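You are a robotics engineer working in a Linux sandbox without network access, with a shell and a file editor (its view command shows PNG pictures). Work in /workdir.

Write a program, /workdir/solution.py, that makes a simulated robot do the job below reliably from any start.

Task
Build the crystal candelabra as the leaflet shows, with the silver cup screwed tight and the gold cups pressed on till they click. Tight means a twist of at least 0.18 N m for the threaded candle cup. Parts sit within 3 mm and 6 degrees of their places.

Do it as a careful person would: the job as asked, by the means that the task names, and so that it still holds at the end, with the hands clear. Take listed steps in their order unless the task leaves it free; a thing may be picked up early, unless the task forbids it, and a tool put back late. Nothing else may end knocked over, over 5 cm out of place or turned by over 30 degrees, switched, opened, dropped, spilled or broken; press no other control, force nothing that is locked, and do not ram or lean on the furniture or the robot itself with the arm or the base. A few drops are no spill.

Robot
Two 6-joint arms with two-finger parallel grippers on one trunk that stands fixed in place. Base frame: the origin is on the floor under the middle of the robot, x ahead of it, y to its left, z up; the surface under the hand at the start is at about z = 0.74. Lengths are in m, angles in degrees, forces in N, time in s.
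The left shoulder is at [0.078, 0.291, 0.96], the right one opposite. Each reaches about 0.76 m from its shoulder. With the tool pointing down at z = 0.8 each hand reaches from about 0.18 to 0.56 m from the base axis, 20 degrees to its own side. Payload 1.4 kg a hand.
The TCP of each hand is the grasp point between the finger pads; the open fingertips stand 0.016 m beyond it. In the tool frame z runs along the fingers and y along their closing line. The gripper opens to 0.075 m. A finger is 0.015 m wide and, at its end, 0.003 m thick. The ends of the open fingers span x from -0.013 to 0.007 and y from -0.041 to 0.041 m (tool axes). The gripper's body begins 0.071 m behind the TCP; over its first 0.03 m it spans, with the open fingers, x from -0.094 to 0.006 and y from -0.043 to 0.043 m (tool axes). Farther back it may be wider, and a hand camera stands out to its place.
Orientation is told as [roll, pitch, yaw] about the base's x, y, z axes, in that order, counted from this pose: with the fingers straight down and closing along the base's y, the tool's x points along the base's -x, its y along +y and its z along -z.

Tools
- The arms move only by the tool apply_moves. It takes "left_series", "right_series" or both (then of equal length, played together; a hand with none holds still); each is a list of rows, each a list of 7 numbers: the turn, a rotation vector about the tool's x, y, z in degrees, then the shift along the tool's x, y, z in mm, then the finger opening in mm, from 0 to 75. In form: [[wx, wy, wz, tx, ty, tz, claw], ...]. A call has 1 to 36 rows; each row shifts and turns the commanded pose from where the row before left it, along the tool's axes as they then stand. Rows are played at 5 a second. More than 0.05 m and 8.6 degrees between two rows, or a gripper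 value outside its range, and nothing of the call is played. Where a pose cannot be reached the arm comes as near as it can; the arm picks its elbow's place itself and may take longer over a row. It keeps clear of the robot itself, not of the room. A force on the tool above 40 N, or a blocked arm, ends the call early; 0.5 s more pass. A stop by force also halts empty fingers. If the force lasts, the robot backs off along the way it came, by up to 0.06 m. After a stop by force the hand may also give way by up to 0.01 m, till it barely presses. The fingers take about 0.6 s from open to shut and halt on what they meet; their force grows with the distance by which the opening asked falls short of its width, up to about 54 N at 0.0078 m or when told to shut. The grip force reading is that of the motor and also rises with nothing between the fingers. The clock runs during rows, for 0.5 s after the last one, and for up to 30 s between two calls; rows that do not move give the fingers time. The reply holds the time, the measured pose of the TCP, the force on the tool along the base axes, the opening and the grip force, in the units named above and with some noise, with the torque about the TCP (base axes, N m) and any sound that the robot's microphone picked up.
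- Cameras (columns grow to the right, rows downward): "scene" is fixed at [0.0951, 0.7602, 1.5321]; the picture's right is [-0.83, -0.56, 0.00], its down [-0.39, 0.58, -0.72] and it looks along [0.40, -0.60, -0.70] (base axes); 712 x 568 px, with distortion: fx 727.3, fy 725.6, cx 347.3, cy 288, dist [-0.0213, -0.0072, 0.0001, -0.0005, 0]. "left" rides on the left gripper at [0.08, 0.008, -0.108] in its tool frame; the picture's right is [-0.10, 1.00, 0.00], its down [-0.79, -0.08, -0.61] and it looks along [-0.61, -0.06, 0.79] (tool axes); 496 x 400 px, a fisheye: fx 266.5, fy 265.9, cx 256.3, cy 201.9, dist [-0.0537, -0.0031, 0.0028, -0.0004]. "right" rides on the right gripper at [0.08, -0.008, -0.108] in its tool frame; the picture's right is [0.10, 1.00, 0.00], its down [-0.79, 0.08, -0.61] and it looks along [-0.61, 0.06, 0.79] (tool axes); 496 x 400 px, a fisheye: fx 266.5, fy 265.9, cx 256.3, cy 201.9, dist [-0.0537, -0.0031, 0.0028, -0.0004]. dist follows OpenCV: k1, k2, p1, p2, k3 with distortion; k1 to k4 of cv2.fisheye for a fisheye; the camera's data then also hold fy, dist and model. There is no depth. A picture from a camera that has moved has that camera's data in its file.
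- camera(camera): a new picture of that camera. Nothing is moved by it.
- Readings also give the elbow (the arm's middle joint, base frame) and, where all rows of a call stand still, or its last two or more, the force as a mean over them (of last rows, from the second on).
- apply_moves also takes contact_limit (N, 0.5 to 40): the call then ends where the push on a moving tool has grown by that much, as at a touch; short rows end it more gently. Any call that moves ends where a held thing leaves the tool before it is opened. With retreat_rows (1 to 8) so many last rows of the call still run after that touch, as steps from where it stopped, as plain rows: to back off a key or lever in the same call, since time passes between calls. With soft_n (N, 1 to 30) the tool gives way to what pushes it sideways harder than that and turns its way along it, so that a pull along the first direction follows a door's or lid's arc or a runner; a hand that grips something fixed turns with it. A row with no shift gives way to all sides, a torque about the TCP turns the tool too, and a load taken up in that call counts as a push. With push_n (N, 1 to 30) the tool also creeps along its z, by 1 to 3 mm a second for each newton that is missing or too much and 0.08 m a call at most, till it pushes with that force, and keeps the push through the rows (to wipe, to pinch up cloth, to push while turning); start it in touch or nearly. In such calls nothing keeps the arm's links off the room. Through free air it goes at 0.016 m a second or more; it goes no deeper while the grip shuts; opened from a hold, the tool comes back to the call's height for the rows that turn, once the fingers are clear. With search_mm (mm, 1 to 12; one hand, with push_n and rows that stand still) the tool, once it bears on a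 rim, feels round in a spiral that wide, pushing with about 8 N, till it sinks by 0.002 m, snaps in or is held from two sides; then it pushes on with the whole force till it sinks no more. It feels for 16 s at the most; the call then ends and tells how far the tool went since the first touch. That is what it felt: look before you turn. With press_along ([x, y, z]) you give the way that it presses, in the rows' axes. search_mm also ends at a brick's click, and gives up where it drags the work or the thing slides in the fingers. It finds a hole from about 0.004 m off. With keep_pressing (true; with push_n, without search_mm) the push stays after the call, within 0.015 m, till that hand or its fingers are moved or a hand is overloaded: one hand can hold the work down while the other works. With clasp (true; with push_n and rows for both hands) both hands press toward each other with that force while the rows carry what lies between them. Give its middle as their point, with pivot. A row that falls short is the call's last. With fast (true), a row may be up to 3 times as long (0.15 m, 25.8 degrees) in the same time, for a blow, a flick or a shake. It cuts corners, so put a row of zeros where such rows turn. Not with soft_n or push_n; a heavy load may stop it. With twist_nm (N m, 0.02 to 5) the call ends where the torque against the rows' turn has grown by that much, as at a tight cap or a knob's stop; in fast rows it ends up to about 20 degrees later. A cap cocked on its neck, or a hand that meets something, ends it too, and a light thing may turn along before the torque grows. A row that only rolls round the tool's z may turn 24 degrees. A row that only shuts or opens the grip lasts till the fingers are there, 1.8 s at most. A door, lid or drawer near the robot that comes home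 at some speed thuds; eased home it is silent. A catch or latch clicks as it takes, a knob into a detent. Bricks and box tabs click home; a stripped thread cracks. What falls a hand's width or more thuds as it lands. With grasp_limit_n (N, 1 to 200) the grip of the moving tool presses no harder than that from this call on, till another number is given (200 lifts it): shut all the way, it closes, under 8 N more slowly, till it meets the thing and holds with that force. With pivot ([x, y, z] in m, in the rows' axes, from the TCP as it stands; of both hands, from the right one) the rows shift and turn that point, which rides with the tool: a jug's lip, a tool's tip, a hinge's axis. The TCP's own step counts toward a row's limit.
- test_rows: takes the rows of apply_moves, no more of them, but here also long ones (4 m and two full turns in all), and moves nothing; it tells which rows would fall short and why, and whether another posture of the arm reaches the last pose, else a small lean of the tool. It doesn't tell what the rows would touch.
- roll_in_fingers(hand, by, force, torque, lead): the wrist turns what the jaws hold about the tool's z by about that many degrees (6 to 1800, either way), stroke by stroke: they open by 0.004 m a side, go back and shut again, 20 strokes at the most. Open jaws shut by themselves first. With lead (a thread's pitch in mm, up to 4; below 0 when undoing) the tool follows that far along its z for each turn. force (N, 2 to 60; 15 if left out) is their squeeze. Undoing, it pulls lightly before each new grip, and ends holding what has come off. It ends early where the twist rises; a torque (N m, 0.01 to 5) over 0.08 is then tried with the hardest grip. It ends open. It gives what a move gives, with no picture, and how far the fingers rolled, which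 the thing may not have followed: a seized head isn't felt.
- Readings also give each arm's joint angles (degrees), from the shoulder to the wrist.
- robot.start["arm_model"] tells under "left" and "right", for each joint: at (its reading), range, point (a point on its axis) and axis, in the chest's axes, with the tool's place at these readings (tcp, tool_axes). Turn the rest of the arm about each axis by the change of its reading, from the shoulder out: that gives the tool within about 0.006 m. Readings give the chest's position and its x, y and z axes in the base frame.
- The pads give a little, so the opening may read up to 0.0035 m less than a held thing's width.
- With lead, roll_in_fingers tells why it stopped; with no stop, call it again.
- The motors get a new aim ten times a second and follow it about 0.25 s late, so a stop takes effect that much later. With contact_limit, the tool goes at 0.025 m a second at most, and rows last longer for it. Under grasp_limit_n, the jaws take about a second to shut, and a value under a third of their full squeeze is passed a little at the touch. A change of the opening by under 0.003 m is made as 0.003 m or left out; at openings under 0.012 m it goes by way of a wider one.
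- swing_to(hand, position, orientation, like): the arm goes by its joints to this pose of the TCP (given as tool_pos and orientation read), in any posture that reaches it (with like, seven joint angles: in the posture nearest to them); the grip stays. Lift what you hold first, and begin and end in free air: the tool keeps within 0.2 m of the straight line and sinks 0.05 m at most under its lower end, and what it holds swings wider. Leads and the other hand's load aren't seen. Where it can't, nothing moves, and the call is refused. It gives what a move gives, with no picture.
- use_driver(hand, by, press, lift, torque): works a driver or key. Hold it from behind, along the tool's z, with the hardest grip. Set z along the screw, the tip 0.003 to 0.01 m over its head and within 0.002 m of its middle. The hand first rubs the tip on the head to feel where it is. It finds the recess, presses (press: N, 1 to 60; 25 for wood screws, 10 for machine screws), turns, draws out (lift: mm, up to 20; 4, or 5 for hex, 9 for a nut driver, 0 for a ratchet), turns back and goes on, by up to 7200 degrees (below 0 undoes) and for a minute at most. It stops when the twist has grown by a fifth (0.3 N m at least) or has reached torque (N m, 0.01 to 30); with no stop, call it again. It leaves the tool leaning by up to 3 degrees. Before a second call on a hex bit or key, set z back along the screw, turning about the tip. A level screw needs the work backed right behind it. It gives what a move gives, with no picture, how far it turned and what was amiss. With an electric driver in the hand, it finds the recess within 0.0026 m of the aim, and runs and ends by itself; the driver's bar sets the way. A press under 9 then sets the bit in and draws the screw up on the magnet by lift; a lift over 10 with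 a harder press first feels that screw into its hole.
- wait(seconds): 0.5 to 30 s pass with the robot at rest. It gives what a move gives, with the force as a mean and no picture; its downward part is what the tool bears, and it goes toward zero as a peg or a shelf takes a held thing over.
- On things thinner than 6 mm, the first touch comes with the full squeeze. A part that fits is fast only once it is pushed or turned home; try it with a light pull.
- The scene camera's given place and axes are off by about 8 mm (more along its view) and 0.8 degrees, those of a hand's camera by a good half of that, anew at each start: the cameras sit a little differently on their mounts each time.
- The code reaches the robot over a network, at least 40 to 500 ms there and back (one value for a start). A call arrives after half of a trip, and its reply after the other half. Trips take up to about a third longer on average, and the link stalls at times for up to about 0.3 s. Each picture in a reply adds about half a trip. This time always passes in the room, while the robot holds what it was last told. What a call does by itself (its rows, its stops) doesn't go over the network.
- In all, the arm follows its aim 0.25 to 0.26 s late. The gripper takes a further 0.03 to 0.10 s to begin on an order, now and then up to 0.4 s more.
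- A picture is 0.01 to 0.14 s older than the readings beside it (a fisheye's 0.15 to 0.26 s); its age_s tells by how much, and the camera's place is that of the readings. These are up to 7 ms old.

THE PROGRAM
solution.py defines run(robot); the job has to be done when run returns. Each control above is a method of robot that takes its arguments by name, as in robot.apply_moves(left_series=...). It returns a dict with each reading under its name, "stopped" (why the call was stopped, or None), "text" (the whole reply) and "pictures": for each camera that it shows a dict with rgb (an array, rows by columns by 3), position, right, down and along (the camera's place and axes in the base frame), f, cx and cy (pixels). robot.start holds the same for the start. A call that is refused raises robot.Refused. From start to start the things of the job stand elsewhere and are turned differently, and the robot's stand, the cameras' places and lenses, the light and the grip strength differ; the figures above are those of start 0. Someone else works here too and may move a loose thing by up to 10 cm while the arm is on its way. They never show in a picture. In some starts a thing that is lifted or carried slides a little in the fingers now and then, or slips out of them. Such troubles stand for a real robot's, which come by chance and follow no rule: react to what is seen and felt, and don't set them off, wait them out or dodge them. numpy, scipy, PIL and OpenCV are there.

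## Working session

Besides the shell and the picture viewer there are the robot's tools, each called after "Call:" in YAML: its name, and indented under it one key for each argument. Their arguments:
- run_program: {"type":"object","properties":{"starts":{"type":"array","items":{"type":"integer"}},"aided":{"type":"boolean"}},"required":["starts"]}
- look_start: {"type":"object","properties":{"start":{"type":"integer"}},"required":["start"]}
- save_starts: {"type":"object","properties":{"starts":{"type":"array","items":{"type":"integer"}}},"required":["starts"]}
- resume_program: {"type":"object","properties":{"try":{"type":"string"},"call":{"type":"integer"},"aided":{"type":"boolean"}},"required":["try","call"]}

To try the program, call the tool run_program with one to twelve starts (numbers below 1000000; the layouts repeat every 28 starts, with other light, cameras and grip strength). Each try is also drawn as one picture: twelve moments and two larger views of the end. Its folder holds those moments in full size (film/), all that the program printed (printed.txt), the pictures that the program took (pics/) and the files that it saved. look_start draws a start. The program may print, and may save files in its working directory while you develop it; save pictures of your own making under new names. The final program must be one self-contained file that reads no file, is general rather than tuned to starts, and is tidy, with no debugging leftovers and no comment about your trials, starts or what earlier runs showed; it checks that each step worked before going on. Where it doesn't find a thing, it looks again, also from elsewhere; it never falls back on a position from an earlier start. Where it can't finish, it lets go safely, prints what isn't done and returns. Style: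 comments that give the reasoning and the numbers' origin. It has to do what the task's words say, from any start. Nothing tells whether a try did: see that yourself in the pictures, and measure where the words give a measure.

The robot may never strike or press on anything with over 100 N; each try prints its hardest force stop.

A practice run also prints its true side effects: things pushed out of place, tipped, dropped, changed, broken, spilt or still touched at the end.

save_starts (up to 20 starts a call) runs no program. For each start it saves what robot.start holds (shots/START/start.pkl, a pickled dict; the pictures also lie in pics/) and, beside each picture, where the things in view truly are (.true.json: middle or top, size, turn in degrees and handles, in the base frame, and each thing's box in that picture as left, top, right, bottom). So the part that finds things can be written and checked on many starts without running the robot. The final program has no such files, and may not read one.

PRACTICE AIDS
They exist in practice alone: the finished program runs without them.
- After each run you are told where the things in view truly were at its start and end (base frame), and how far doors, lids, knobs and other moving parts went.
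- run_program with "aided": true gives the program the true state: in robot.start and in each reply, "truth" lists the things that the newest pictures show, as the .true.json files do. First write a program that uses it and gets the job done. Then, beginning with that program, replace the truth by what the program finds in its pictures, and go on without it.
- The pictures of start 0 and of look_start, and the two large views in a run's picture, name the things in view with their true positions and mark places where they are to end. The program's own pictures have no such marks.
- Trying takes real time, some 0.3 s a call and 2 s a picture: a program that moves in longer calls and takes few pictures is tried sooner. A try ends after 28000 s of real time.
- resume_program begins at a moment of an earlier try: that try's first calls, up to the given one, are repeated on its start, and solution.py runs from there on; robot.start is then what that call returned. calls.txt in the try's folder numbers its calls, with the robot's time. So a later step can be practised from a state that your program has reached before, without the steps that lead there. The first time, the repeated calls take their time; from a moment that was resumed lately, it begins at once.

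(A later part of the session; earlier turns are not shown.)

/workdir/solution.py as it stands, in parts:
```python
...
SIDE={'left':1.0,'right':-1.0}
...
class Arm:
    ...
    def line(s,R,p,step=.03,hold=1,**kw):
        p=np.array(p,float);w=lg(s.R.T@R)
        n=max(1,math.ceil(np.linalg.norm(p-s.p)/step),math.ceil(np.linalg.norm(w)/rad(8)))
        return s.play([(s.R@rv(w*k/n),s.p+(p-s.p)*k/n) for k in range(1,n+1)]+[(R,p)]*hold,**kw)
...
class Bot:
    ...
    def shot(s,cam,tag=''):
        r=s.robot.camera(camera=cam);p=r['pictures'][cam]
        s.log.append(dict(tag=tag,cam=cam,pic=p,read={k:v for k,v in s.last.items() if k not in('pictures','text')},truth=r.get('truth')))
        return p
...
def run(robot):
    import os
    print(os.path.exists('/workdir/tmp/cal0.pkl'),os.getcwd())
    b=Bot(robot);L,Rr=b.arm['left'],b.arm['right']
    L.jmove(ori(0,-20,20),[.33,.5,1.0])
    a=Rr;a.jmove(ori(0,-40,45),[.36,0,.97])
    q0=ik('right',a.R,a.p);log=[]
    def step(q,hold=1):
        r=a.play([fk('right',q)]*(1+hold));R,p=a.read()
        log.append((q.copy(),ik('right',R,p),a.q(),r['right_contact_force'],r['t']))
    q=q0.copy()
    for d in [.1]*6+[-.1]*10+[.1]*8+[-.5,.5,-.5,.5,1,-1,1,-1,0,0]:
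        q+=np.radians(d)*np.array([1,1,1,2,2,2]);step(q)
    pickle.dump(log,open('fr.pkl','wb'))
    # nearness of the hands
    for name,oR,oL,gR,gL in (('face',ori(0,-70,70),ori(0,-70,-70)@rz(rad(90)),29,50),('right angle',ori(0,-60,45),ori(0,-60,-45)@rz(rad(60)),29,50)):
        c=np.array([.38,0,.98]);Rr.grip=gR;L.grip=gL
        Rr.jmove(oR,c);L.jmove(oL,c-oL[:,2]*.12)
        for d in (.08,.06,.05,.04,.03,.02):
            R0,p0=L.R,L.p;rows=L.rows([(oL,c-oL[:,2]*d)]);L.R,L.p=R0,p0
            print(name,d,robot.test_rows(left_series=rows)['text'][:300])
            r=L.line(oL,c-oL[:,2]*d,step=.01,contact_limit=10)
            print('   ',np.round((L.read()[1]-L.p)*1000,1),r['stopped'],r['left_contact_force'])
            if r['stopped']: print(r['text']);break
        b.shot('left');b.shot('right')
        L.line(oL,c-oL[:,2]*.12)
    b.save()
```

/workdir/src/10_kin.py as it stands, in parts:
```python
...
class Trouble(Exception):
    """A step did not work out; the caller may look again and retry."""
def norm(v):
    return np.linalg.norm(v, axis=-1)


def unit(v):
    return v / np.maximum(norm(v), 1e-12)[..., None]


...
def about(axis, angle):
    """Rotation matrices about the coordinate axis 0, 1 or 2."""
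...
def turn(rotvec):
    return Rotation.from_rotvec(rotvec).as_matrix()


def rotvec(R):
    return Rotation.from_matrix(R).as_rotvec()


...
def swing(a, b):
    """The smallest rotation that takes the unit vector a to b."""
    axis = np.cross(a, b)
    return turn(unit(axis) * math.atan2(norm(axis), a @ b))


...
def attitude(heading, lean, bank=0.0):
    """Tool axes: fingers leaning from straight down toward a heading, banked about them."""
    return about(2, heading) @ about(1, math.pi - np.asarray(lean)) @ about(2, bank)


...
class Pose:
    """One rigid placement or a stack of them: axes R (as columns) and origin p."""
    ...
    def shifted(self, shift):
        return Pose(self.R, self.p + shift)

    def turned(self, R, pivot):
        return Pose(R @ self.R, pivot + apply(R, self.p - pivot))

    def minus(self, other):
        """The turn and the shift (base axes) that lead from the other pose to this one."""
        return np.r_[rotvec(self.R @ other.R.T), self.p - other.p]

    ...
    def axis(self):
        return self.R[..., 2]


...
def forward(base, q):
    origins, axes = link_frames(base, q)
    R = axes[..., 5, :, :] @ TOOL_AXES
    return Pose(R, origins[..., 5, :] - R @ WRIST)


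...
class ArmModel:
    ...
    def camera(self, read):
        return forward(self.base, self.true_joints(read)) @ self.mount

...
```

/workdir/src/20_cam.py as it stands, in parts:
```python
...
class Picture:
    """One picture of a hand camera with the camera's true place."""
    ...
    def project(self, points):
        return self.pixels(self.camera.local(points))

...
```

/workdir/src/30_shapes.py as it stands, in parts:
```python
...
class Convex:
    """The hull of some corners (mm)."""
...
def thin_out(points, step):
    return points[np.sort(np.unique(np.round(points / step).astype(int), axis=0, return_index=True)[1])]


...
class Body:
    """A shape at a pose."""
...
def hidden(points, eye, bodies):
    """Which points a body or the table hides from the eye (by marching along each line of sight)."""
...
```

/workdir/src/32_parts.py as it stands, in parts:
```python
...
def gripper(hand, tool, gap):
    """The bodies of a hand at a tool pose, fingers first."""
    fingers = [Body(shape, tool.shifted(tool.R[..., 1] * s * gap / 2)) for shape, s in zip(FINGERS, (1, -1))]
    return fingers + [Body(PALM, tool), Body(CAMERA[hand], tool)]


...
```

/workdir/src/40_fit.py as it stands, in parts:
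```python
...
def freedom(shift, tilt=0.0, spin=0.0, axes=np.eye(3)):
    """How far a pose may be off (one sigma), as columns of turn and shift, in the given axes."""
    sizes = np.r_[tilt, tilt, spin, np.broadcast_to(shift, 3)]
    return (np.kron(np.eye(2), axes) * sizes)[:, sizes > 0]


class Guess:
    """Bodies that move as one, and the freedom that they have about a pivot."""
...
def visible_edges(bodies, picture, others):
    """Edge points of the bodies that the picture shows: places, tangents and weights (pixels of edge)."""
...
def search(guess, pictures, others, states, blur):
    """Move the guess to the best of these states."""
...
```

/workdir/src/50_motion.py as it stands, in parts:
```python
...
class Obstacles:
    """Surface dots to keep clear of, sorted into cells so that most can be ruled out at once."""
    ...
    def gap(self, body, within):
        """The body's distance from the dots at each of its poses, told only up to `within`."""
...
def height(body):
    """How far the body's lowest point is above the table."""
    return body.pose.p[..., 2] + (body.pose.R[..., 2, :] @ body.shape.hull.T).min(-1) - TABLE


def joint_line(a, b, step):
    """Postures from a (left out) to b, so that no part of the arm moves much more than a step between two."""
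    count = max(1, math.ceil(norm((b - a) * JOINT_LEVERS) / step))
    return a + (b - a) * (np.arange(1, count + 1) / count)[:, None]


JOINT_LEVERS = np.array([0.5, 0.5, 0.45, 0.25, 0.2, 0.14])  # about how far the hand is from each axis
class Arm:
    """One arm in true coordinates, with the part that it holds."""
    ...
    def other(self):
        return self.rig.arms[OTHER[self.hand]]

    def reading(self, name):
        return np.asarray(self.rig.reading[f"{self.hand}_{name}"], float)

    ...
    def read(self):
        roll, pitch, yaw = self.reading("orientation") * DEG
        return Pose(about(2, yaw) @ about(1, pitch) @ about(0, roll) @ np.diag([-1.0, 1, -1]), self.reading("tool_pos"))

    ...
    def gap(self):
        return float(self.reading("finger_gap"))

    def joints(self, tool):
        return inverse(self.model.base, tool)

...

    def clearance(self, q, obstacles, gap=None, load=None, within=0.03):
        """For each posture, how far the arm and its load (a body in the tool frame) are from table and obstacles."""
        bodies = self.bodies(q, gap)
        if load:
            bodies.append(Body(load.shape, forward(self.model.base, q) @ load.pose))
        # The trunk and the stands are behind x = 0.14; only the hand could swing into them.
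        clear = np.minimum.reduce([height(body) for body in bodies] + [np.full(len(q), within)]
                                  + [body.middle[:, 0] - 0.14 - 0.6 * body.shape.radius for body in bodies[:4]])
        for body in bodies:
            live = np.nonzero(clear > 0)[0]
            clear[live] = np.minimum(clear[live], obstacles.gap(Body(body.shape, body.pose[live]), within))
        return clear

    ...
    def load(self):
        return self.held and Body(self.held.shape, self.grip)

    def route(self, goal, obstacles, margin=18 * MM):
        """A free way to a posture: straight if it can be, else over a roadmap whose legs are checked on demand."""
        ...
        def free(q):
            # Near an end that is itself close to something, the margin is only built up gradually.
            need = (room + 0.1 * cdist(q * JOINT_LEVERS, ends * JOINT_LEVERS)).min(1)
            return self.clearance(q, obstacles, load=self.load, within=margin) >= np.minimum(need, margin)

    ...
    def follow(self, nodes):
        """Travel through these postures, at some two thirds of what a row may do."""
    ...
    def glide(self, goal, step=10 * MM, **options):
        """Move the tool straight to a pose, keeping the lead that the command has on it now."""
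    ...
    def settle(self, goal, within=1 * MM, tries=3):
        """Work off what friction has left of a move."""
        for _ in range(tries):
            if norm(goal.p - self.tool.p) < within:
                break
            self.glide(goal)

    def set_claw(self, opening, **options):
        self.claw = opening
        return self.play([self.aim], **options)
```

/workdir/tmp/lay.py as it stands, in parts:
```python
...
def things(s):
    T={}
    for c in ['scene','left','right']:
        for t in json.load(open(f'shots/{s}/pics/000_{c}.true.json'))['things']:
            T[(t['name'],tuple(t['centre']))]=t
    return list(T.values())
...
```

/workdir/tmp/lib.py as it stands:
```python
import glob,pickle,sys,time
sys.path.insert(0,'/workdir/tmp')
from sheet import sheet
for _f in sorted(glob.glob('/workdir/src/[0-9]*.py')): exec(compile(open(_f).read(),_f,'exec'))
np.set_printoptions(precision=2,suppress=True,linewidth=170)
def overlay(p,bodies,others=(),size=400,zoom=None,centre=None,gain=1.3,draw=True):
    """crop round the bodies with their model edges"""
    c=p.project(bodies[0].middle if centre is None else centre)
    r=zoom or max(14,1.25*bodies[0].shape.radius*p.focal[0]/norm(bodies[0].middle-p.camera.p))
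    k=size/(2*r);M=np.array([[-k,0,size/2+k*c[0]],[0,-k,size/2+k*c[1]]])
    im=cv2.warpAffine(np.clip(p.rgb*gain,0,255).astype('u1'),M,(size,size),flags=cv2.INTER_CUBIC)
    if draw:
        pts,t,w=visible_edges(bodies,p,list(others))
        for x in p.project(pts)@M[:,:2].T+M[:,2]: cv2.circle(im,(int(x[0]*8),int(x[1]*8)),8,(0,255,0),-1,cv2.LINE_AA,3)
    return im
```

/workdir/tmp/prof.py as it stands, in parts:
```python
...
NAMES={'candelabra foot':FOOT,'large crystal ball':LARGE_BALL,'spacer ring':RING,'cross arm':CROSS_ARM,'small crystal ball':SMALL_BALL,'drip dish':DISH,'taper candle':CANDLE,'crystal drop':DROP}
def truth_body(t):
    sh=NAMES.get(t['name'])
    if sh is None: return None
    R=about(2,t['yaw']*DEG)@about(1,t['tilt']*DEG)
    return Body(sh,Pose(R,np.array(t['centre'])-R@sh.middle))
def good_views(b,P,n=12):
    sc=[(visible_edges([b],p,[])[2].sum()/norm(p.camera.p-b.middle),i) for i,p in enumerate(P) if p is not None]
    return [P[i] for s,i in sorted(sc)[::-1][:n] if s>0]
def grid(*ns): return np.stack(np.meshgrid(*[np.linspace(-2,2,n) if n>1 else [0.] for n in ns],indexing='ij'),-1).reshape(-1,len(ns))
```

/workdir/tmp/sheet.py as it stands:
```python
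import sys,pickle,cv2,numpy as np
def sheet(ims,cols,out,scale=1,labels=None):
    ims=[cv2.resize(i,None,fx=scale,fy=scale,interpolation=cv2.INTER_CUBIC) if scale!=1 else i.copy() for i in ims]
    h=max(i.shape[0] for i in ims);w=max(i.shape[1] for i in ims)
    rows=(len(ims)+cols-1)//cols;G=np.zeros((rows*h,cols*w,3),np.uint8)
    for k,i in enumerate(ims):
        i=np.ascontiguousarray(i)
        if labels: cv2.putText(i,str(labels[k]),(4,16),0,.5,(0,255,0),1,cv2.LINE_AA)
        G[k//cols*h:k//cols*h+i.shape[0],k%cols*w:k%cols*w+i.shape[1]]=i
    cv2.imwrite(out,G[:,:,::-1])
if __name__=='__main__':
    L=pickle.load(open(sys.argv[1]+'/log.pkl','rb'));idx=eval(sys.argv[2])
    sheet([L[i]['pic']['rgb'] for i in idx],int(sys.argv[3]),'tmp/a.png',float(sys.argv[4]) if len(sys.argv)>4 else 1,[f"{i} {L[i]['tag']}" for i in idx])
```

View /workdir/tmp/a.png

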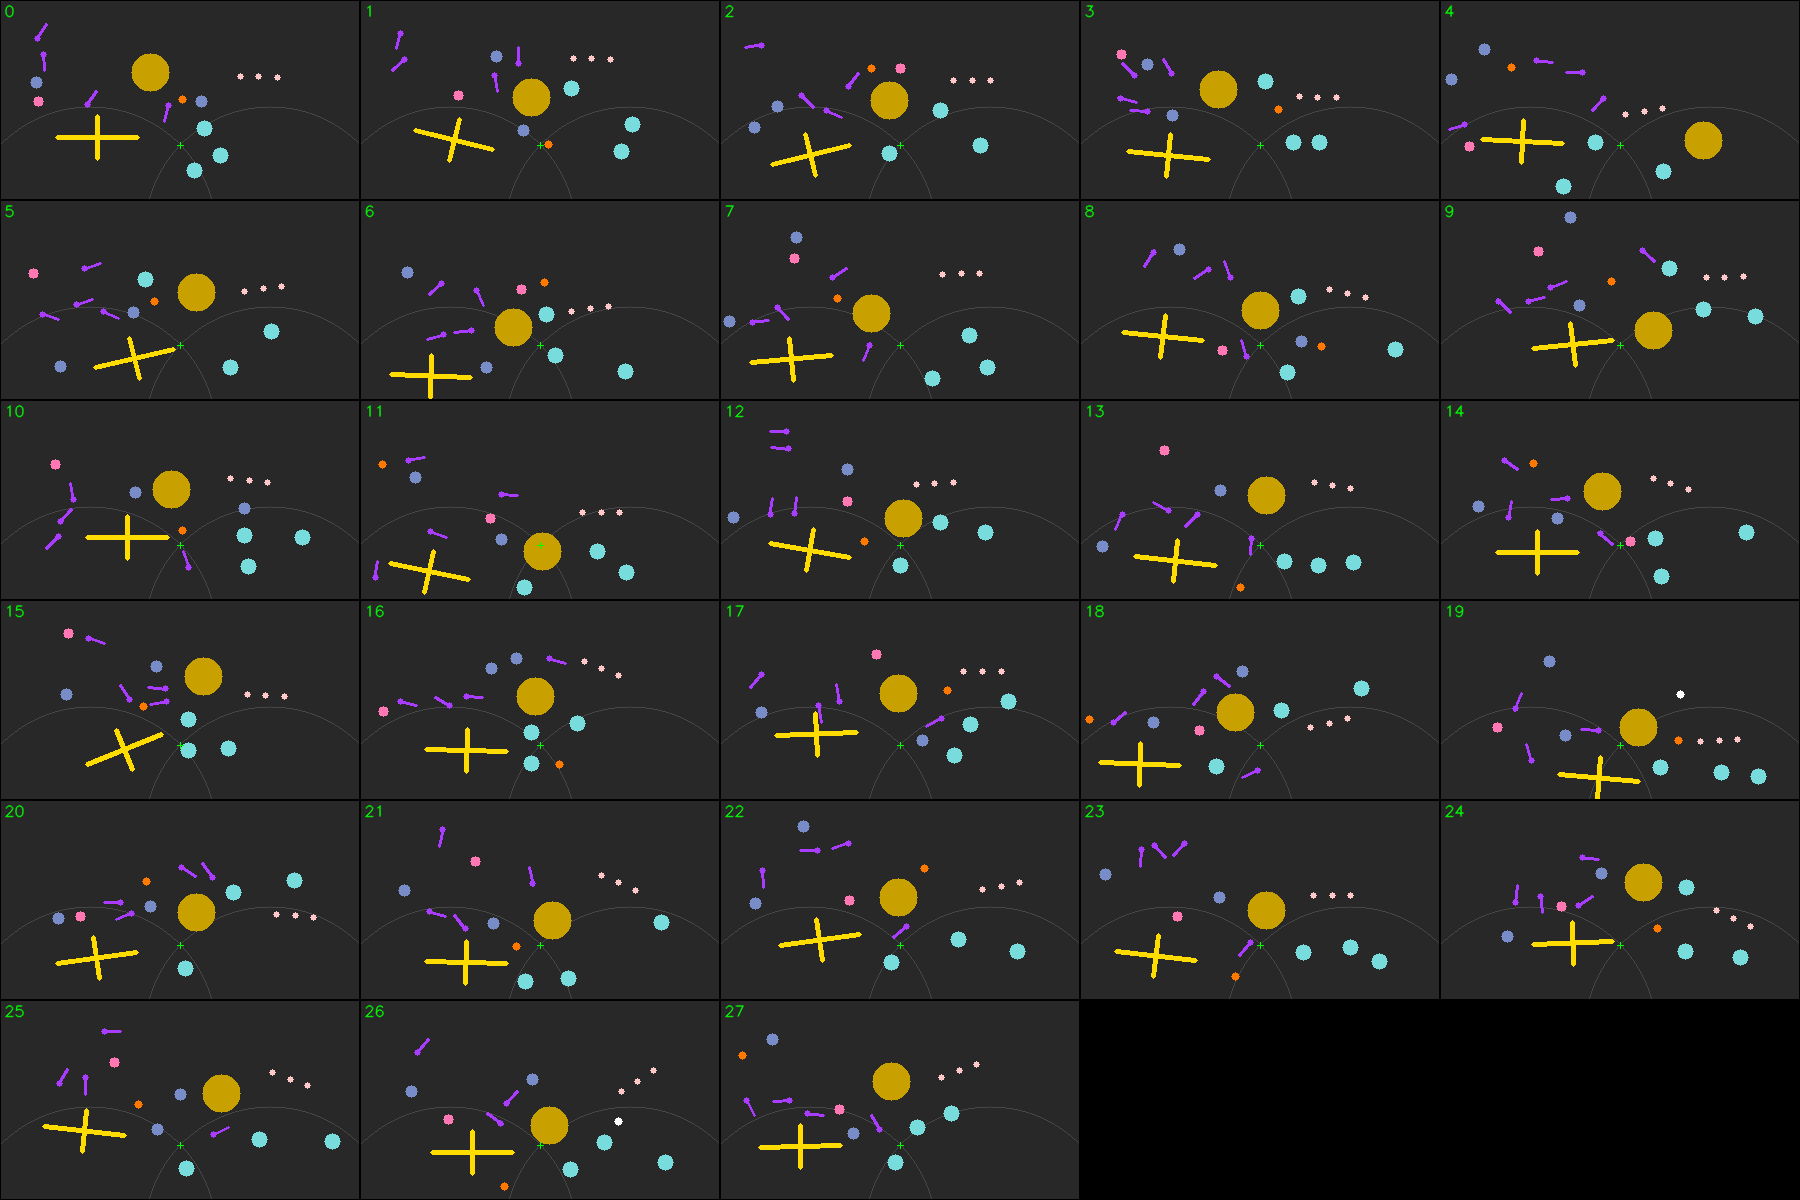

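```bash
cd /workdir && cat > src/55_grips.py <<'EOF'

# ======================================================================================
# Choosing grips
# ======================================================================================

SPINS = Pose(about(2, np.arange(36) * 10 * DEG), np.zeros((36, 3)))
# Spots on the pad (x, z in the tool frame, mm) that may bear on a part, and what each costs: the
# nearer to the fingertips, the less pad there is round it.
PAD_SPOTS = (((-2, 1), 0.0), ((0, 6), 0.15), ((1, 10), 0.5), ((2, 12), 1.0), ((4, 9), 0.7))
# Where each part can be gripped: place (mm), width there (mm), heading of the fingers' plane.
HOLDS = {
    FOOT: [((0, 0, 140), 7, 0)], LARGE_BALL: [((0, 0, 17), 41, 0)], SMALL_BALL: [((0, 0, 15), 35, 0)],
    RING: [((0, 0, 7), 27.5, 0)], DISH: [((0, 0, 9), 53.6, 0)], CANDLE: [((0, 0, 66), 20, 0)],
    DROP: [((0, 0, 50), 16, 0), ((0, 0, 22), 8.4, 0)],
    GOLD_CUP: [((0, 0, 24), 29, 0), ((0, 0, 5), 15, 0)], SILVER_CUP: [((0, 0, 31), 29, 0), ((0, 0, 9), 15, 0)],
    CROSS_ARM: [((0, -31, 6), 11, 90), ((0, -31, 6), 11, -90), ((-31, 0, 6), 11, 0), ((-31, 0, 6), 11, 180)]}


class Grip:
    """A way to hold a part: the tool's pose in the part's frame.

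    The pitch is 0 with the fingers pointing down the part's axis, and grows as they lean forward.
    """

    def __init__(self, shape, hold, pitch, spot, cost):
        place, width, heading = HOLDS[shape][hold]
        self.shape, self.hold, self.pitch, self.cost, self.width = shape, hold, pitch, cost, width * MM
        self.spot = np.array([spot[0], 0, spot[1]]) * MM
        R = attitude(heading * DEG, pitch)
        self.tool = Pose(R, np.array(place) * MM - R @ self.spot)

    @functools.cached_property
    def fits(self):
        """Whether the fingers close on the intended place and the part stays off the palm."""
        dots = self.shape.dots
        bodies = gripper("left", self.tool, self.width + 2 * MM)
        return (min(b.distance(dots).min() for b in bodies[:2]) > 0
                and min(b.distance(dots).min() for b in bodies[2:]) > 4 * MM)


@functools.cache
def grips_of(shape):
    return [Grip(shape, hold, pitch * DEG, spot, cost) for hold in range(len(HOLDS[shape]))
            for pitch in range(-180, 180, 6) for spot, cost in PAD_SPOTS]


def spins_of(shape):
    return SPINS[::18] if shape is CROSS_ARM else SPINS


def strain(arm, q):
    """A cost for postures near a joint's stop or with the elbow nearly straight; inf when out of reach."""
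    slack = np.minimum(arm.model.slack(q), np.nan_to_num(q[..., 2] + 70 * DEG))
    return np.where(slack > 2 * DEG, np.maximum(1 - slack / (14 * DEG), 0) ** 2 * 1.5, np.inf)


def crowding(clear, least=1.5 * MM):
    """A cost for passing close to things."""
    return np.where(clear > least, np.maximum(1 - clear / (9 * MM), 0) ** 2 * 2, np.inf)

EOF
cat > src/60_rig.py <<'EOF'

# ======================================================================================
# The robot with what it knows of the table, and its skills
# ======================================================================================

class Part(Body):
    """A part of the kit."""

    def __init__(self, shape, pose):
        super().__init__(shape, pose)
        self.built = False

    def __str__(self):
        return self.shape.name


class Rig:
    def __init__(self, robot):
        self.robot, self.reading = robot, robot.start
        self.arms = {hand: Arm(self, hand) for hand in HANDS}
        self.parts, self.clutter = [], np.zeros((0, 3))

    def call(self, control, **arguments):
        self.reading = getattr(self.robot, control)(**arguments)
        for arm in self.arms.values():
            if arm.held:
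                arm.held.pose = arm.tool @ arm.grip
        return self.reading["stopped"]

    def picture(self, arm):
        data = self.robot.camera(camera=arm.hand)["pictures"][arm.hand]
        return Picture(data, arm.model, arm.gap, arm.other.bodies())

    def others(self, *parts):
        return [part for part in self.parts if part not in parts]

    def obstacles(self, arm=None, but=()):
        """What stands on the table and, for a given arm, the other arm too."""
        bodies = self.others(*but, *[a.held for a in self.arms.values()])
        if arm:
            bodies += arm.other.bodies() + [part for part in [arm.other.held] if part and part not in but]
        return Obstacles([self.clutter] + [body.dots() for body in bodies])

    def park(self, arm):
        side = SIDE[arm.hand]
        rest = arm.joints(Pose(attitude(10 * DEG * side, 25 * DEG), [0.33, 0.38 * side, 1.03]))
        if np.abs(arm.q - rest).max() > 3 * DEG:
            arm.follow(arm.route(rest, self.obstacles(arm)))

    def travel(self, arm, q):
        """Take an arm to a posture; the other one steps aside if it is in the way."""
        obstacles = self.obstacles(arm)
        near = Obstacles([body.dots() for body in arm.other.bodies()])
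        if not arm.other.held and min(near.gap(b, 0.03).min() for b in arm.bodies(joint_line(arm.q, q, 0.03))) < 0.02:
            self.park(arm.other)
            obstacles = self.obstacles(arm)
        arm.follow(arm.route(q, obstacles))

    # ---- taking things -----------------------------------------------------------------

    def grip_costs(self, arm, grip, tools, obstacles, spare, ways, floor=1.5 * MM):
        """The cost of reaching each tool pose with the fingers open by `spare` more than the grip needs.

        `ways` are offsets (poses x ways x 3) from which the hand may come. Returns costs and the best offsets.
        """
        cost, best = strain(arm, arm.joints(tools)), ways[:, 0].copy()
        opening = min(grip.width + spare, 75 * MM)
        bodies = gripper(arm.hand, tools, opening)
        cost[np.minimum(height(bodies[0]), height(bodies[1])) < floor] = np.inf
        cost += crowding(height(bodies[3]) - 2 * MM) + crowding(height(bodies[2]))
        live = np.nonzero(np.isfinite(cost))[0]
        if len(live):
            cost[live] += crowding(arm.clearance(arm.joints(tools[live]), obstacles, opening, within=9 * MM, table=False))
            live = live[np.isfinite(cost[live])]
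        if len(live):
            shifts = ways[live, :, None] * np.array([0.25, 0.6, 1])[:, None]
            q = arm.joints(Pose(tools.R[live, None, None], tools.p[live, None, None] + shifts))
            trip = strain(arm, q).max(2)
            ok = np.isfinite(trip)
            if ok.any():
                clear = arm.clearance(q[ok].reshape(-1, 6), obstacles, opening, within=9 * MM, table=False)
                trip[ok] += crowding(clear).reshape(-1, 3).max(1)
            trip += 0.05 * np.arange(trip.shape[1])
            cost[live] += 0.5 * trip.min(1)
            best[live] = ways[live, trip.argmin(1)]
        return cost, best

    def way_to_take(self, arm, part, grip, obstacles):
        """The cheapest way for an arm to take a part with this grip: cost, tool pose, where it comes from."""
        tools = part.pose @ spins_of(part.shape) @ grip.tool
        ways = unit(np.stack([UP - tools.axis, 0 * tools.p + UP, -tools.axis], 1)) * 40 * MM
        cost, ways = self.grip_costs(arm, grip, tools, obstacles, SPARE, ways)
        # The fingers should close level, and the wrist be turned no further than need be.
        cost += 6 * np.abs(tools.R[:, 2, 1]) + 0.15 * np.nan_to_num(arm.joints(tools)[:, 4:] ** 2).sum(1)
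        best = np.argmin(cost)
        return cost[best], tools[best], ways[best]

    def way_to_put(self, arm, grip, seats, obstacles, rise=30 * MM):
        """The cheapest of the part's end poses for this grip: cost and that pose."""
        tools = seats @ grip.tool
        cost, _ = self.grip_costs(arm, grip, tools, obstacles, 10 * MM, 0 * tools.p[:, None] + UP * rise)
        cost += 0.4 * np.nan_to_num(arm.joints(tools)[:, 4:] ** 2).sum(1)
        best = np.argmin(cost)
        return cost[best], seats[best]

    def refit(self, part, pictures, shift, turn_=0.0):
        """Find a part that rests on the table again, near where it was."""
        guess = Guess([part], freedom([shift, shift, 1 * MM], 0, turn_))
        others = self.others(part)
        search(guess, pictures, others, scatter(guess, 500), 1)
        fit([guess], pictures, others)
        return guess

    def take(self, arm, part, grip, force):
        _, tool, way = self.way_to_take(arm, part, grip, self.obstacles())
        arm.claw = min(grip.width + SPARE, 75 * MM)
        self.travel(arm, arm.joints(tool.shifted(way)))
        before = part.pose
        round_ = part.shape is not CROSS_ARM and part.pose.axis[2] > 0.9
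        guess = self.refit(part, [self.picture(arm)], 3 * MM, 0 if round_ else 4 * DEG)
        tool = part.pose @ before.inv() @ tool
        arm.settle(tool.shifted(way * 0.5), 2 * MM, 1)
        arm.glide(tool)
        arm.settle(tool, 1.2 * MM)
        self.close_on(arm, part, grip, force)
        arm.glide(arm.tool.shifted(UP * 30 * MM))

    def close_on(self, arm, part, grip, force):
        arm.set_claw(0, grasp_limit_n=force)
        if not -4 * MM < arm.gap - grip.width < 2.5 * MM:
            raise Trouble(f"the fingers closed to {arm.gap / MM:.1f} mm on the {part}")
        # The pads square the part up and centre it.
        held = arm.tool.inv() @ part.pose
        place = held @ (np.array(HOLDS[part.shape][grip.hold][0]) * MM)
        across = held.R @ grip.tool.R[:, 1] if part.shape is CROSS_ARM else unit(np.eye(3)[1] - held.axis * held.axis[1])
        across = across * np.sign(across[1])
        arm.held, arm.grip, arm.way = part, held.turned(swing(across, np.eye(3)[1]), place).shifted([0, -place[1], 0]), grip
        part.pose = arm.tool @ arm.grip

    def held_guess(self, arm, loose=1.0):
        """The part in the fingers can slide between the pads and swivel about the closing line."""
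        tool = arm.tool
        sizes = np.r_[1 * DEG, 4 * DEG * loose, 1 * DEG, 1.5 * MM * loose, 0.7 * MM, 1.5 * MM * loose]
        return Guess([arm.held], np.kron(np.eye(2), tool.R) * sizes, tool @ arm.way.spot)

    def see_held(self, arm, pictures, loose=1.0):
        guess, others = self.held_guess(arm, loose), self.others(arm.held)
        search(guess, pictures, others, scatter(guess, 600), 1)
        fit([guess], pictures, others, play=0.3 if len(pictures) == 1 else 2)
        arm.grip = arm.tool.inv() @ arm.held.pose
        return guess

    def let_go(self, arm, spare=10 * MM):
        part, arm.held = arm.held, None
        arm.set_claw(min(arm.gap + spare + 2 * MM, 75 * MM))
        return part

    def back_off(self, arm, far=35 * MM):
        """Draw the open hand out along whichever line leaves most room."""
        tool, obstacles = arm.tool, self.obstacles(arm)
        level = unit(tool.axis * [1, 1, 0] - 0.01 * tool.R[:, 0])
        ways = unit(np.array([-tool.axis, UP - tool.axis, UP, -level, 0.3 * UP - level])) * far
        q = arm.joints(tool.shifted(ways[:, None] * np.array([0.2, 0.45, 0.7, 1])[:, None]))
        reach = (arm.model.slack(q) > 1 * DEG).all(1)
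        room = np.full(len(ways), -1.0)
        room[reach] = np.log(np.maximum(arm.clearance(q[reach].reshape(-1, 6), obstacles), 1e-4) / 1e-4).reshape(-1, 4).sum(1)
        arm.glide(tool.shifted(ways[np.argmax(room)]))

    # ---- looking -----------------------------------------------------------------------

    def viewpoint(self, arm, spot, merit, far=(0.14, 0.24), obstacles=None, hiding=(), spots=None):
        """A posture from which the arm's camera sees a spot; `merit` rates the directions toward the camera."""
        random, count = np.random.default_rng(1), 6000
        out = unit(random.normal(size=(count, 3)))
        out[:, 2] = np.abs(out[:, 2]) * 1.15 - 0.15
        out, distance = unit(out), random.uniform(*far, count)
        # The spot is to lie in the half of the picture that the fingers leave free.
        tilt = about(0, random.uniform(8, 26, count) * DEG) @ about(1, random.uniform(-35, 35, count) * DEG)
        down = unit(np.cross(out, random.normal(size=(count, 3))))
        R = np.stack([np.cross(down, -out), down, -out], -1) @ tilt.swapaxes(1, 2)
        q = arm.joints(Pose(R, spot + out * distance[:, None]) @ arm.model.mount.inv())
        cost = strain(arm, q) - merit(out) + 6 * distance + 0.5 * np.nan_to_num(norm((q - arm.q) * JOINT_LEVERS))
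        order = np.argsort(cost)[:np.isfinite(cost).sum()]
        obstacles, spots = obstacles or self.obstacles(arm), np.array([spot] if spots is None else spots)
        for some in np.array_split(order, max(1, len(order) // 25)):
            for k in some[arm.clearance(q[some], obstacles, load=arm.load) > 22 * MM]:
                if hidden(spots, spot + out[k] * distance[k], hiding).mean() < 0.3:
                    return q[k]
        raise Trouble(f"the {arm.hand} camera has no view of the work")


SPARE = 16 * MM


def scatter(guess, count):
    """States to try for a guess, spread over some two sigmas."""
    return guess.state + np.r_[np.zeros((1, len(guess.state))),
                               np.random.default_rng(0).normal(size=(count, len(guess.state)))]

EOF
python3 - <<'EOF'
s=open('/workdir/src/50_motion.py').read()
s=s.replace("def clearance(self, q, obstacles, gap=None, load=None, within=0.03):","def clearance(self, q, obstacles, gap=None, load=None, within=0.03, table=True):")
s=s.replace("[height(body) for body in bodies] + [np.full","[height(body) for body in bodies if table] + [np.full")
open('/workdir/src/50_motion.py','w').write(s)
EOF
cat > src/x_dev.py <<'EOF'

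# ---------------- development harness (never part of the final program) ----------------
import pickle, os, time, traceback
np.set_printoptions(precision=2,suppress=True,linewidth=170)
SHAPES={s.name:s for s in HOLDS}
class Counted:
    def __init__(s,robot,n=0): s.r,s.n,s.start,s.pics,s.spent=robot,n,robot.start,[],0.
    def __getattr__(s,name):
        if name=='Refused': return s.r.Refused
        def f(**kw):
            t=time.time();r=getattr(s.r,name)(**kw);s.n+=1;s.spent+=time.time()-t
            if name!='camera' and name!='test_rows':
                extra=[l for l in r['text'].split('\n') if not l.startswith(('t:','left_','right_','chest','left joints','right joints'))]
                if extra: print(f'   [{s.n}] {name}:',' | '.join(extra))
            return r
        return f
def P2(p): return None if p is None else (p.R,p.p)
def snapshot(rig,**more):
    ix=lambda p:None if p is None else rig.parts.index(p)
    return dict(n=rig.robot.n,parts=[(p.shape.name,P2(p.pose),{k:v for k,v in vars(p).items() if k not in('shape','pose')}) for p in rig.parts],clutter=rig.clutter,
        arms={h:dict(err=a.model.errors,aim=P2(a.aim),claw=a.claw,held=ix(a.held),grip=P2(a.grip),way=grips_of(a.held.shape).index(a.way) if a.held else None) for h,a in rig.arms.items()},reading={k:v for k,v in rig.reading.items() if k not in('pictures','truth')},**more)
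def restore(rig,d):
    rig.parts=[]
    for n,p,v in d['parts']: rig.parts.append(Part(SHAPES[n],Pose(*p)));vars(rig.parts[-1]).update(v)
    rig.clutter=d['clutter']
    if 'reading' in d: rig.reading=d['reading']
    for h,a in rig.arms.items():
        e=d['arms'][h];a.model.set(e['err'])
        if 'aim' in e:
            a.aim,a.claw=Pose(*e['aim']),e['claw']
            if e['held'] is not None: a.held=rig.parts[e['held']];a.grip=Pose(*e['grip']);a.way=grips_of(a.held.shape)[e['way']]
    rig.robot.n=d.get('n',0)
def checkpoint(rig,name,**more):
    pickle.dump(snapshot(rig,**more),open(f'ck_{name}.pkl','wb'));print(f'== checkpoint {name} at call {rig.robot.n} t={rig.reading["t"]}')
def overlay(p,bodies,others=(),size=400,zoom=None,centre=None,gain=1.3,draw=True):
    c=p.project(bodies[0].middle if centre is None else centre)
    r=zoom or min(150,max(14,1.25*bodies[0].shape.radius*p.focal[0]/norm(bodies[0].middle-p.camera.p)))
    k=size/(2*r);M=np.array([[-k,0,size/2+k*c[0]],[0,-k,size/2+k*c[1]]])
    im=cv2.warpAffine(np.clip(p.rgb*gain,0,255).astype('u1'),M,(size,size),flags=cv2.INTER_CUBIC)
    if draw:
        pts,t,w=visible_edges(bodies,p,list(others))
        for x in p.project(pts)@M[:,:2].T+M[:,2]: cv2.circle(im,(int(x[0]*8),int(x[1]*8)),5,(0,255,0),-1,cv2.LINE_AA,3)
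    return im
DEV={'n':0,'rig':None}
_picture=Rig.picture
def picture(self,arm):
    data=self.robot.camera(camera=arm.hand)['pictures'][arm.hand]
    p=Picture(data,arm.model,arm.gap,arm.other.bodies());p.n=self.robot.n;DEV['rig']=self
    os.makedirs('raw',exist_ok=True)
    d=snapshot(self,data=data,hand=arm.hand);d['clutter']=None
    pickle.dump(d,open(f'raw/{p.n:04d}.pkl','wb'))
    return p
Rig.picture=picture
_fit=fit
def fit(guesses,pictures,others=(),**kw):
    out=_fit(guesses,pictures,others,**kw)
    if DEV['rig'] is not None and len(pictures)<=3 and not DEV.get('quiet'):
        os.makedirs('dbg',exist_ok=True)
        print(f'   fit@{[p.n for p in pictures]}','; '.join(f"{g.bodies[0].shape.name} s={g.score:.2f} n={g.seen:.0f} d={(g.free@g.state)[3:]/MM} r={(g.free@g.state)[:3]/DEG}" for g in guesses))
        for p,nu in zip(pictures,out):
            keep=p.camera;p.camera=Pose(turn(-nu[:3])@keep.R,keep.p-nu[3:])
            im=overlay(p,[b for g in guesses for b in g.bodies],others,size=320,zoom=None if len(guesses)==1 else 65);p.camera=keep
            cv2.putText(im,f'{p.n} {p.hand[0]} '+' '.join(f'{g.score:.2f}' for g in guesses),(3,14),0,.5,(255,255,0),1,cv2.LINE_AA)
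            DEV['n']+=1;cv2.imwrite(f'dbg/{p.n:04d}_{DEV["n"]:03d}.jpg',im[:,:,::-1],[1,93])
    return out
EOF
cat > tmp/build.sh <<'EOF'
#!/bin/bash
# build.sh [extra files...]: solution.py = numbered modules + extras
cd /workdir && cat src/[0-9]*.py "$@" > solution.py && python3 -c "compile(open('solution.py').read(),'s','exec')"
EOF
chmod +x tmp/build.sh
cat > tmp/dbg.py <<'EOF'
import sys,glob,cv2,os
from sheet import sheet
run=glob.glob(f'/workdir/runs/{sys.argv[1]}*')[0];a,b=(int(sys.argv[2]),int(sys.argv[3])) if len(sys.argv)>3 else (0,9999)
F=[f for f in sorted(glob.glob(run+'/dbg/*.jpg'),key=lambda f:int(f[:-4].split('_')[-1])) if a<=int(os.path.basename(f)[:4])<=b]
print(len(F));sheet([cv2.imread(f)[:,:,::-1] for f in F[:30]],6 if len(F)>4 else len(F),'/workdir/tmp/a.png')
EOF
cat > tmp/world0.py <<'EOF'
# a levelled calibration and fitted parts for start 0, for physical experiments
from prof import *
import prof
P,L=load('005_start0',0);P=[p for p in P if p];M={p.hand:p.model for p in P}
T={}
for e in L[-40:]+L[10:44]:
    for t in e['truth'] or []: T.setdefault((t['name'],tuple(np.round(np.array(t['centre'])/.01))),t)
NAMES['threaded candle cup']=SILVER_CUP
for it in range(3):
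    B=[];A=[];C=[]
    for t in T.values():
        if t['tilt']>45: t=dict(t,yaw=t['yaw']-90)
        b=truth_body(t);m0=b.middle;b.pose=b.pose.shifted(np.array([-4,-6,-3])*MM*(it==0));V=good_views(b,P)
        g=Guess([b],freedom(2*MM));search(g,V,[],grid(7,7,7),1)
        g=Guess([b],freedom(3*MM,0,3*DEG if t['tilt']>45 or b.shape is CROSS_ARM else 0));fit([g],V);B.append(b)
        if it==2: print(b.shape.name,(b.middle-m0)/MM,round(g.score,2))
        if b.shape in(DISH,FOOT,CROSS_ARM,SMALL_BALL,RING,LARGE_BALL) and g.score>.3: A.append(b.middle);C.append(m0)
    A,C=np.array(A),np.array(C);R=Rotation.align_vectors(C-C.mean(0),A-A.mean(0))[0].as_matrix();X=Pose(R,C.mean(0)-R@A.mean(0));print(rotvec(R)/DEG,(C-A).mean(0)/MM)
    for m in M.values():
        b=X@m.base;e=m.errors.copy();e[18:21]=rotvec(b.R);e[21:24]=b.p-m.stated.p;m.set(e)
    for p in P: p.place()
for xy in((.34,-.235),(.575,-.02)):
    b=Body(GOLD_CUP,Pose(about(1,math.pi/2),[xy[0]-.017,xy[1],TABLE+.0145]));V=good_views(b,P)
    g=Guess([b],freedom([15*MM,15*MM,0],0,1.6));search(g,V,[],grid(25,13,13),3)
    g=Guess([b],freedom([2*MM,2*MM,0],0,.1));search(g,V,[],grid(7,7,7),1)
    g=Guess([b],freedom(3*MM,0,3*DEG));fit([g],V);B.append(b);print(b.middle/MM,b.pose.axis,g.score)
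for h in M: print(h,M[h].errors[:6]/DEG,M[h].errors[15:18]/MM,M[h].errors[18:21]/DEG,M[h].errors[21:]/MM)
box=lambda c,s,yaw:np.array(c)+thin_out(Convex.box(*[(-v/2,v/2) for v in s]).dots(6*MM),6*MM)@about(2,yaw*DEG).T
leaf=np.stack(np.meshgrid(np.linspace(0,1,30),np.linspace(-.2,.2,40)),-1).reshape(-1,2)
clutter=np.r_[box((.577,.30,.765),(50,240,55),0),box((.577,-.263,.751),(50,200,24),-2),np.c_[.68+.1*leaf[:,0],leaf[:,1]+.03,.74+.3*leaf[:,0]]]
pickle.dump(dict(parts=[(b.shape.name,(b.pose.R,b.pose.p),{}) for b in B],clutter=clutter,arms={h:dict(err=M[h].errors) for h in M}),open('tmp/world0.pkl','wb'))
ims=[]
for p in (P[3],P[20],P[50],P[70]):
    im=p.rgb.copy()
    for x in p.project(clutter).astype(int): cv2.circle(im,tuple(x),0,(255,0,0))
    ims.append(im)
sheet(ims+[overlay(good_views(b,P)[0],[b]) for b in B[-3:]+[B[1]]],4,'tmp/a.png')
EOF
python3 tmp/world0.py
```

```text
[ 0.11 -0.77  0.62] [3.21 5.78 3.93]
[0.09 0.07 0.08] [-0.29 -0.15  0.15]
foot [ 0.28 -0.15  2.31] 0.56
large ball [-0.26  0.19 -0.69] 0.31
spacer ring [ 1.36 -0.01 -0.77] 0.35
large ball [-0.34  0.01 -1.68] 0.37
cross arm [0.16 0.38 0.17] 0.52
small ball [-0.06 -0.06 -0.08] 0.58
drip dish [-0.62 -0.07 -0.13] 0.45
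drip dish [-0.14 -0.18  0.26] 0.42
drip dish [-0.45  0.08  0.45] 0.52
candle [ 0.79  1.25 -4.61] 0.38
candle [ 0.16  0.03 -4.3 ] 0.39
candle [ 0.72  0.15 -3.57] 0.41
drop [-1.42  2.47 -1.88] 0.33
drop [ 1.39 -0.48 -0.74] 0.37
drop [-1.13  1.84 -1.85] 0.28
drop [ 4.35  1.49 -2.32] 0.44
silver cup [-3.19  4.81 -5.01] 0.08
[0.   0.   0.01] [ 0.01 -0.02  0.02]
[ 319.97 -266.29  755.43] [ 0.67 -0.75  0.  ] 0.09172592847965864
[576.99 -33.25 753.8 ] [1.   0.02 0.  ] 0.3325244379704223
left [-0.44  0.24  0.07 -2.45 -0.26  0.88] [-3.47  3.09  0.89] [ 0.07 -0.63  0.55] [-7.67 -0.51  1.56]
right [-0.15  0.37 -0.13  2.24 -1.75 -0.91] [-2.51 -1.15 -2.62] [ 0.28 -0.76  0.65] [11.26  0.8  -3.4 ]
```

View /workdir/tmp/a.png

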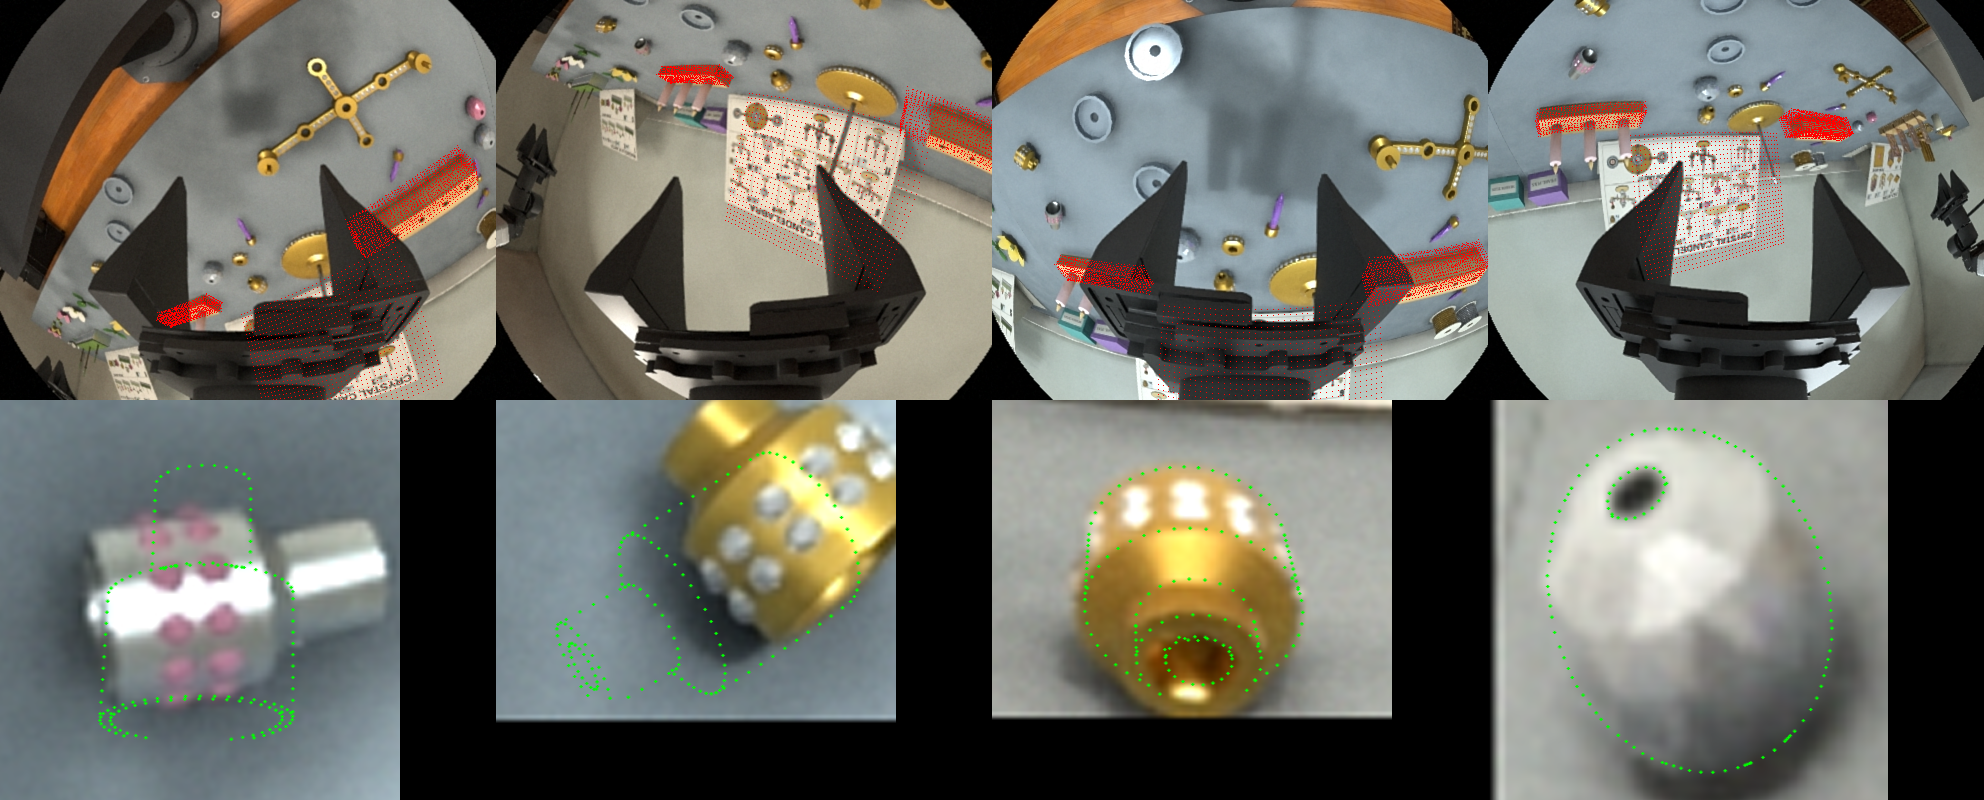

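```bash
cd /workdir && python3 - <<'EOF'
s=open('tmp/world0.py').read()
s=s.replace("if t['tilt']>45: t=dict(t,yaw=t['yaw']-90)","if t['tilt']>45: t=dict(t,yaw=t['yaw']-90*(1 if 'drop' in t['name'] else 2))")
s=s.replace("(.34,-.235)","(.335,-.245)").replace("g=Guess([b],freedom([15*MM,15*MM,0],0,1.6));search(g,V,[],grid(25,13,13),3)","g=Guess([b],freedom([12*MM,12*MM,0],0,1.6));search(g,V,[],grid(31,17,17),2)")
open('tmp/world0.py','w').write(s)
EOF
python3 tmp/world0.py | tail -6
cat > tmp/e6.py <<'EOF'

def named(rig,shape): return [p for p in rig.parts if p.shape is shape]
def choose(rig,arm,part,pitches,hold=0):
    obs=rig.obstacles();best=(np.inf,None)
    for g in grips_of(part.shape):
        if g.hold==hold and round(g.pitch/DEG) in pitches and g.fits:
            c=rig.way_to_take(arm,part,g,obs)[0]+g.cost
            if c<best[0]: best=(c,g)
    print('grip',part,arm.hand,best[0],best[1] and (best[1].pitch/DEG,best[1].spot));return best[1]
def inspect(rig,arm):
    part=arm.held;o=arm.other
    rig.see_held(arm,[rig.picture(arm)])
    s=SIDE[arm.hand];tool=Pose(attitude(-s*35*DEG,50*DEG),[.40,.06*s,1.0]);rig.travel(arm,arm.joints(tool))
    for ax in (lambda d:-8*np.abs(d@part.pose.axis)-4*np.abs(d@arm.tool.R[:,1]),lambda d:4*d@part.pose.axis-2*np.abs(d@arm.tool.R[:,1]),lambda d:-4*d@part.pose.axis-2*np.abs(d@arm.tool.R[:,1])):
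        try: rig.travel(o,rig.viewpoint(o,part.middle,ax,(.10,.16),hiding=arm.bodies()))
        except Trouble as e: print(e);continue
        rig.see_held(arm,[rig.picture(o),rig.picture(arm)])
    rig.park(o)
def put_down(rig,arm,pose):
    tool=pose@arm.grip.inv();rig.travel(arm,arm.joints(tool.shifted(UP*.03)));arm.glide(tool.shifted(UP*.006))
    for k in range(8):
        arm.glide(arm.tool.shifted(-UP*.002));print('    down',round(height(arm.held)/MM,1),arm.aim.minus(arm.read)[3:]/MM,arm.reading('mean force'))
        if arm.aim.minus(arm.read)[5]<-3.5*MM: break
    rig.let_go(arm);rig.back_off(arm)
def run(robot):
    rig=Rig(Counted(robot));restore(rig,pickle.load(open('/workdir/tmp/world0.pkl','rb')));L,R=rig.arms['left'],rig.arms['right']
    for a in (R,L): a.set_claw(40*MM);rig.park(a)
    foot=named(rig,FOOT)[0];rig.refit(foot,[rig.picture(L),rig.picture(R)],2*MM)
    rig.take(L,foot,choose(rig,L,foot,(36,42)),60);print('gap',L.gap,L.reading('mean force'),L.aim.minus(L.read)[3:]/MM)
    rig.see_held(L,[rig.picture(L),rig.picture(R)])
    put_down(rig,L,Pose(about(2,-20*DEG)@foot.pose.R,[.35,.03,TABLE]));rig.park(L)
    rig.refit(foot,[rig.picture(L),rig.picture(R)],2*MM);checkpoint(rig,'foot')
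    for arm,part,pitches in ((R,named(rig,LARGE_BALL)[1],(42,48)),(R,named(rig,RING)[0],(30,36)),(R,named(rig,DISH)[0],(24,30)),(L,named(rig,DROP)[0],(-96,-90,-84,84,90,96)),
        (R,named(rig,SILVER_CUP)[0],(-96,-90,-84,84,90,96)),(R,named(rig,GOLD_CUP)[0],(-96,-90,-84,84,90,96)),(R,named(rig,CANDLE)[0],(30,36,42))):
        try:
            rig.take(arm,part,choose(rig,arm,part,pitches),20);print('gap',arm.gap)
            home=part.pose.shifted(-UP*.03);inspect(rig,arm);put_down(rig,arm,home)
            checkpoint(rig,part.shape.name.replace(' ','_'))
        except Exception: traceback.print_exc(file=__import__('sys').stdout);break
    print('robot time spent',rig.robot.spent,time.process_time())
EOF
tmp/build.sh src/x_dev.py tmp/e6.py
```

```text
silver cup [-2.81 -3.98 -2.47] 0.19
[0.   0.   0.01] [ 0.01 -0.02  0.02]
[ 331.82 -271.55  752.27] [ 1.   -0.04  0.  ] 0.09493179241457017
[576.98 -33.24 753.81] [1.   0.02 0.  ] 0.3327167221853857
left [-0.44  0.24  0.07 -2.45 -0.26  0.88] [-3.47  3.09  0.89] [ 0.07 -0.63  0.55] [-7.67 -0.51  1.56]
right [-0.15  0.37 -0.13  2.24 -1.75 -0.91] [-2.51 -1.15 -2.62] [ 0.28 -0.76  0.65] [11.26  0.8  -3.4 ]
```

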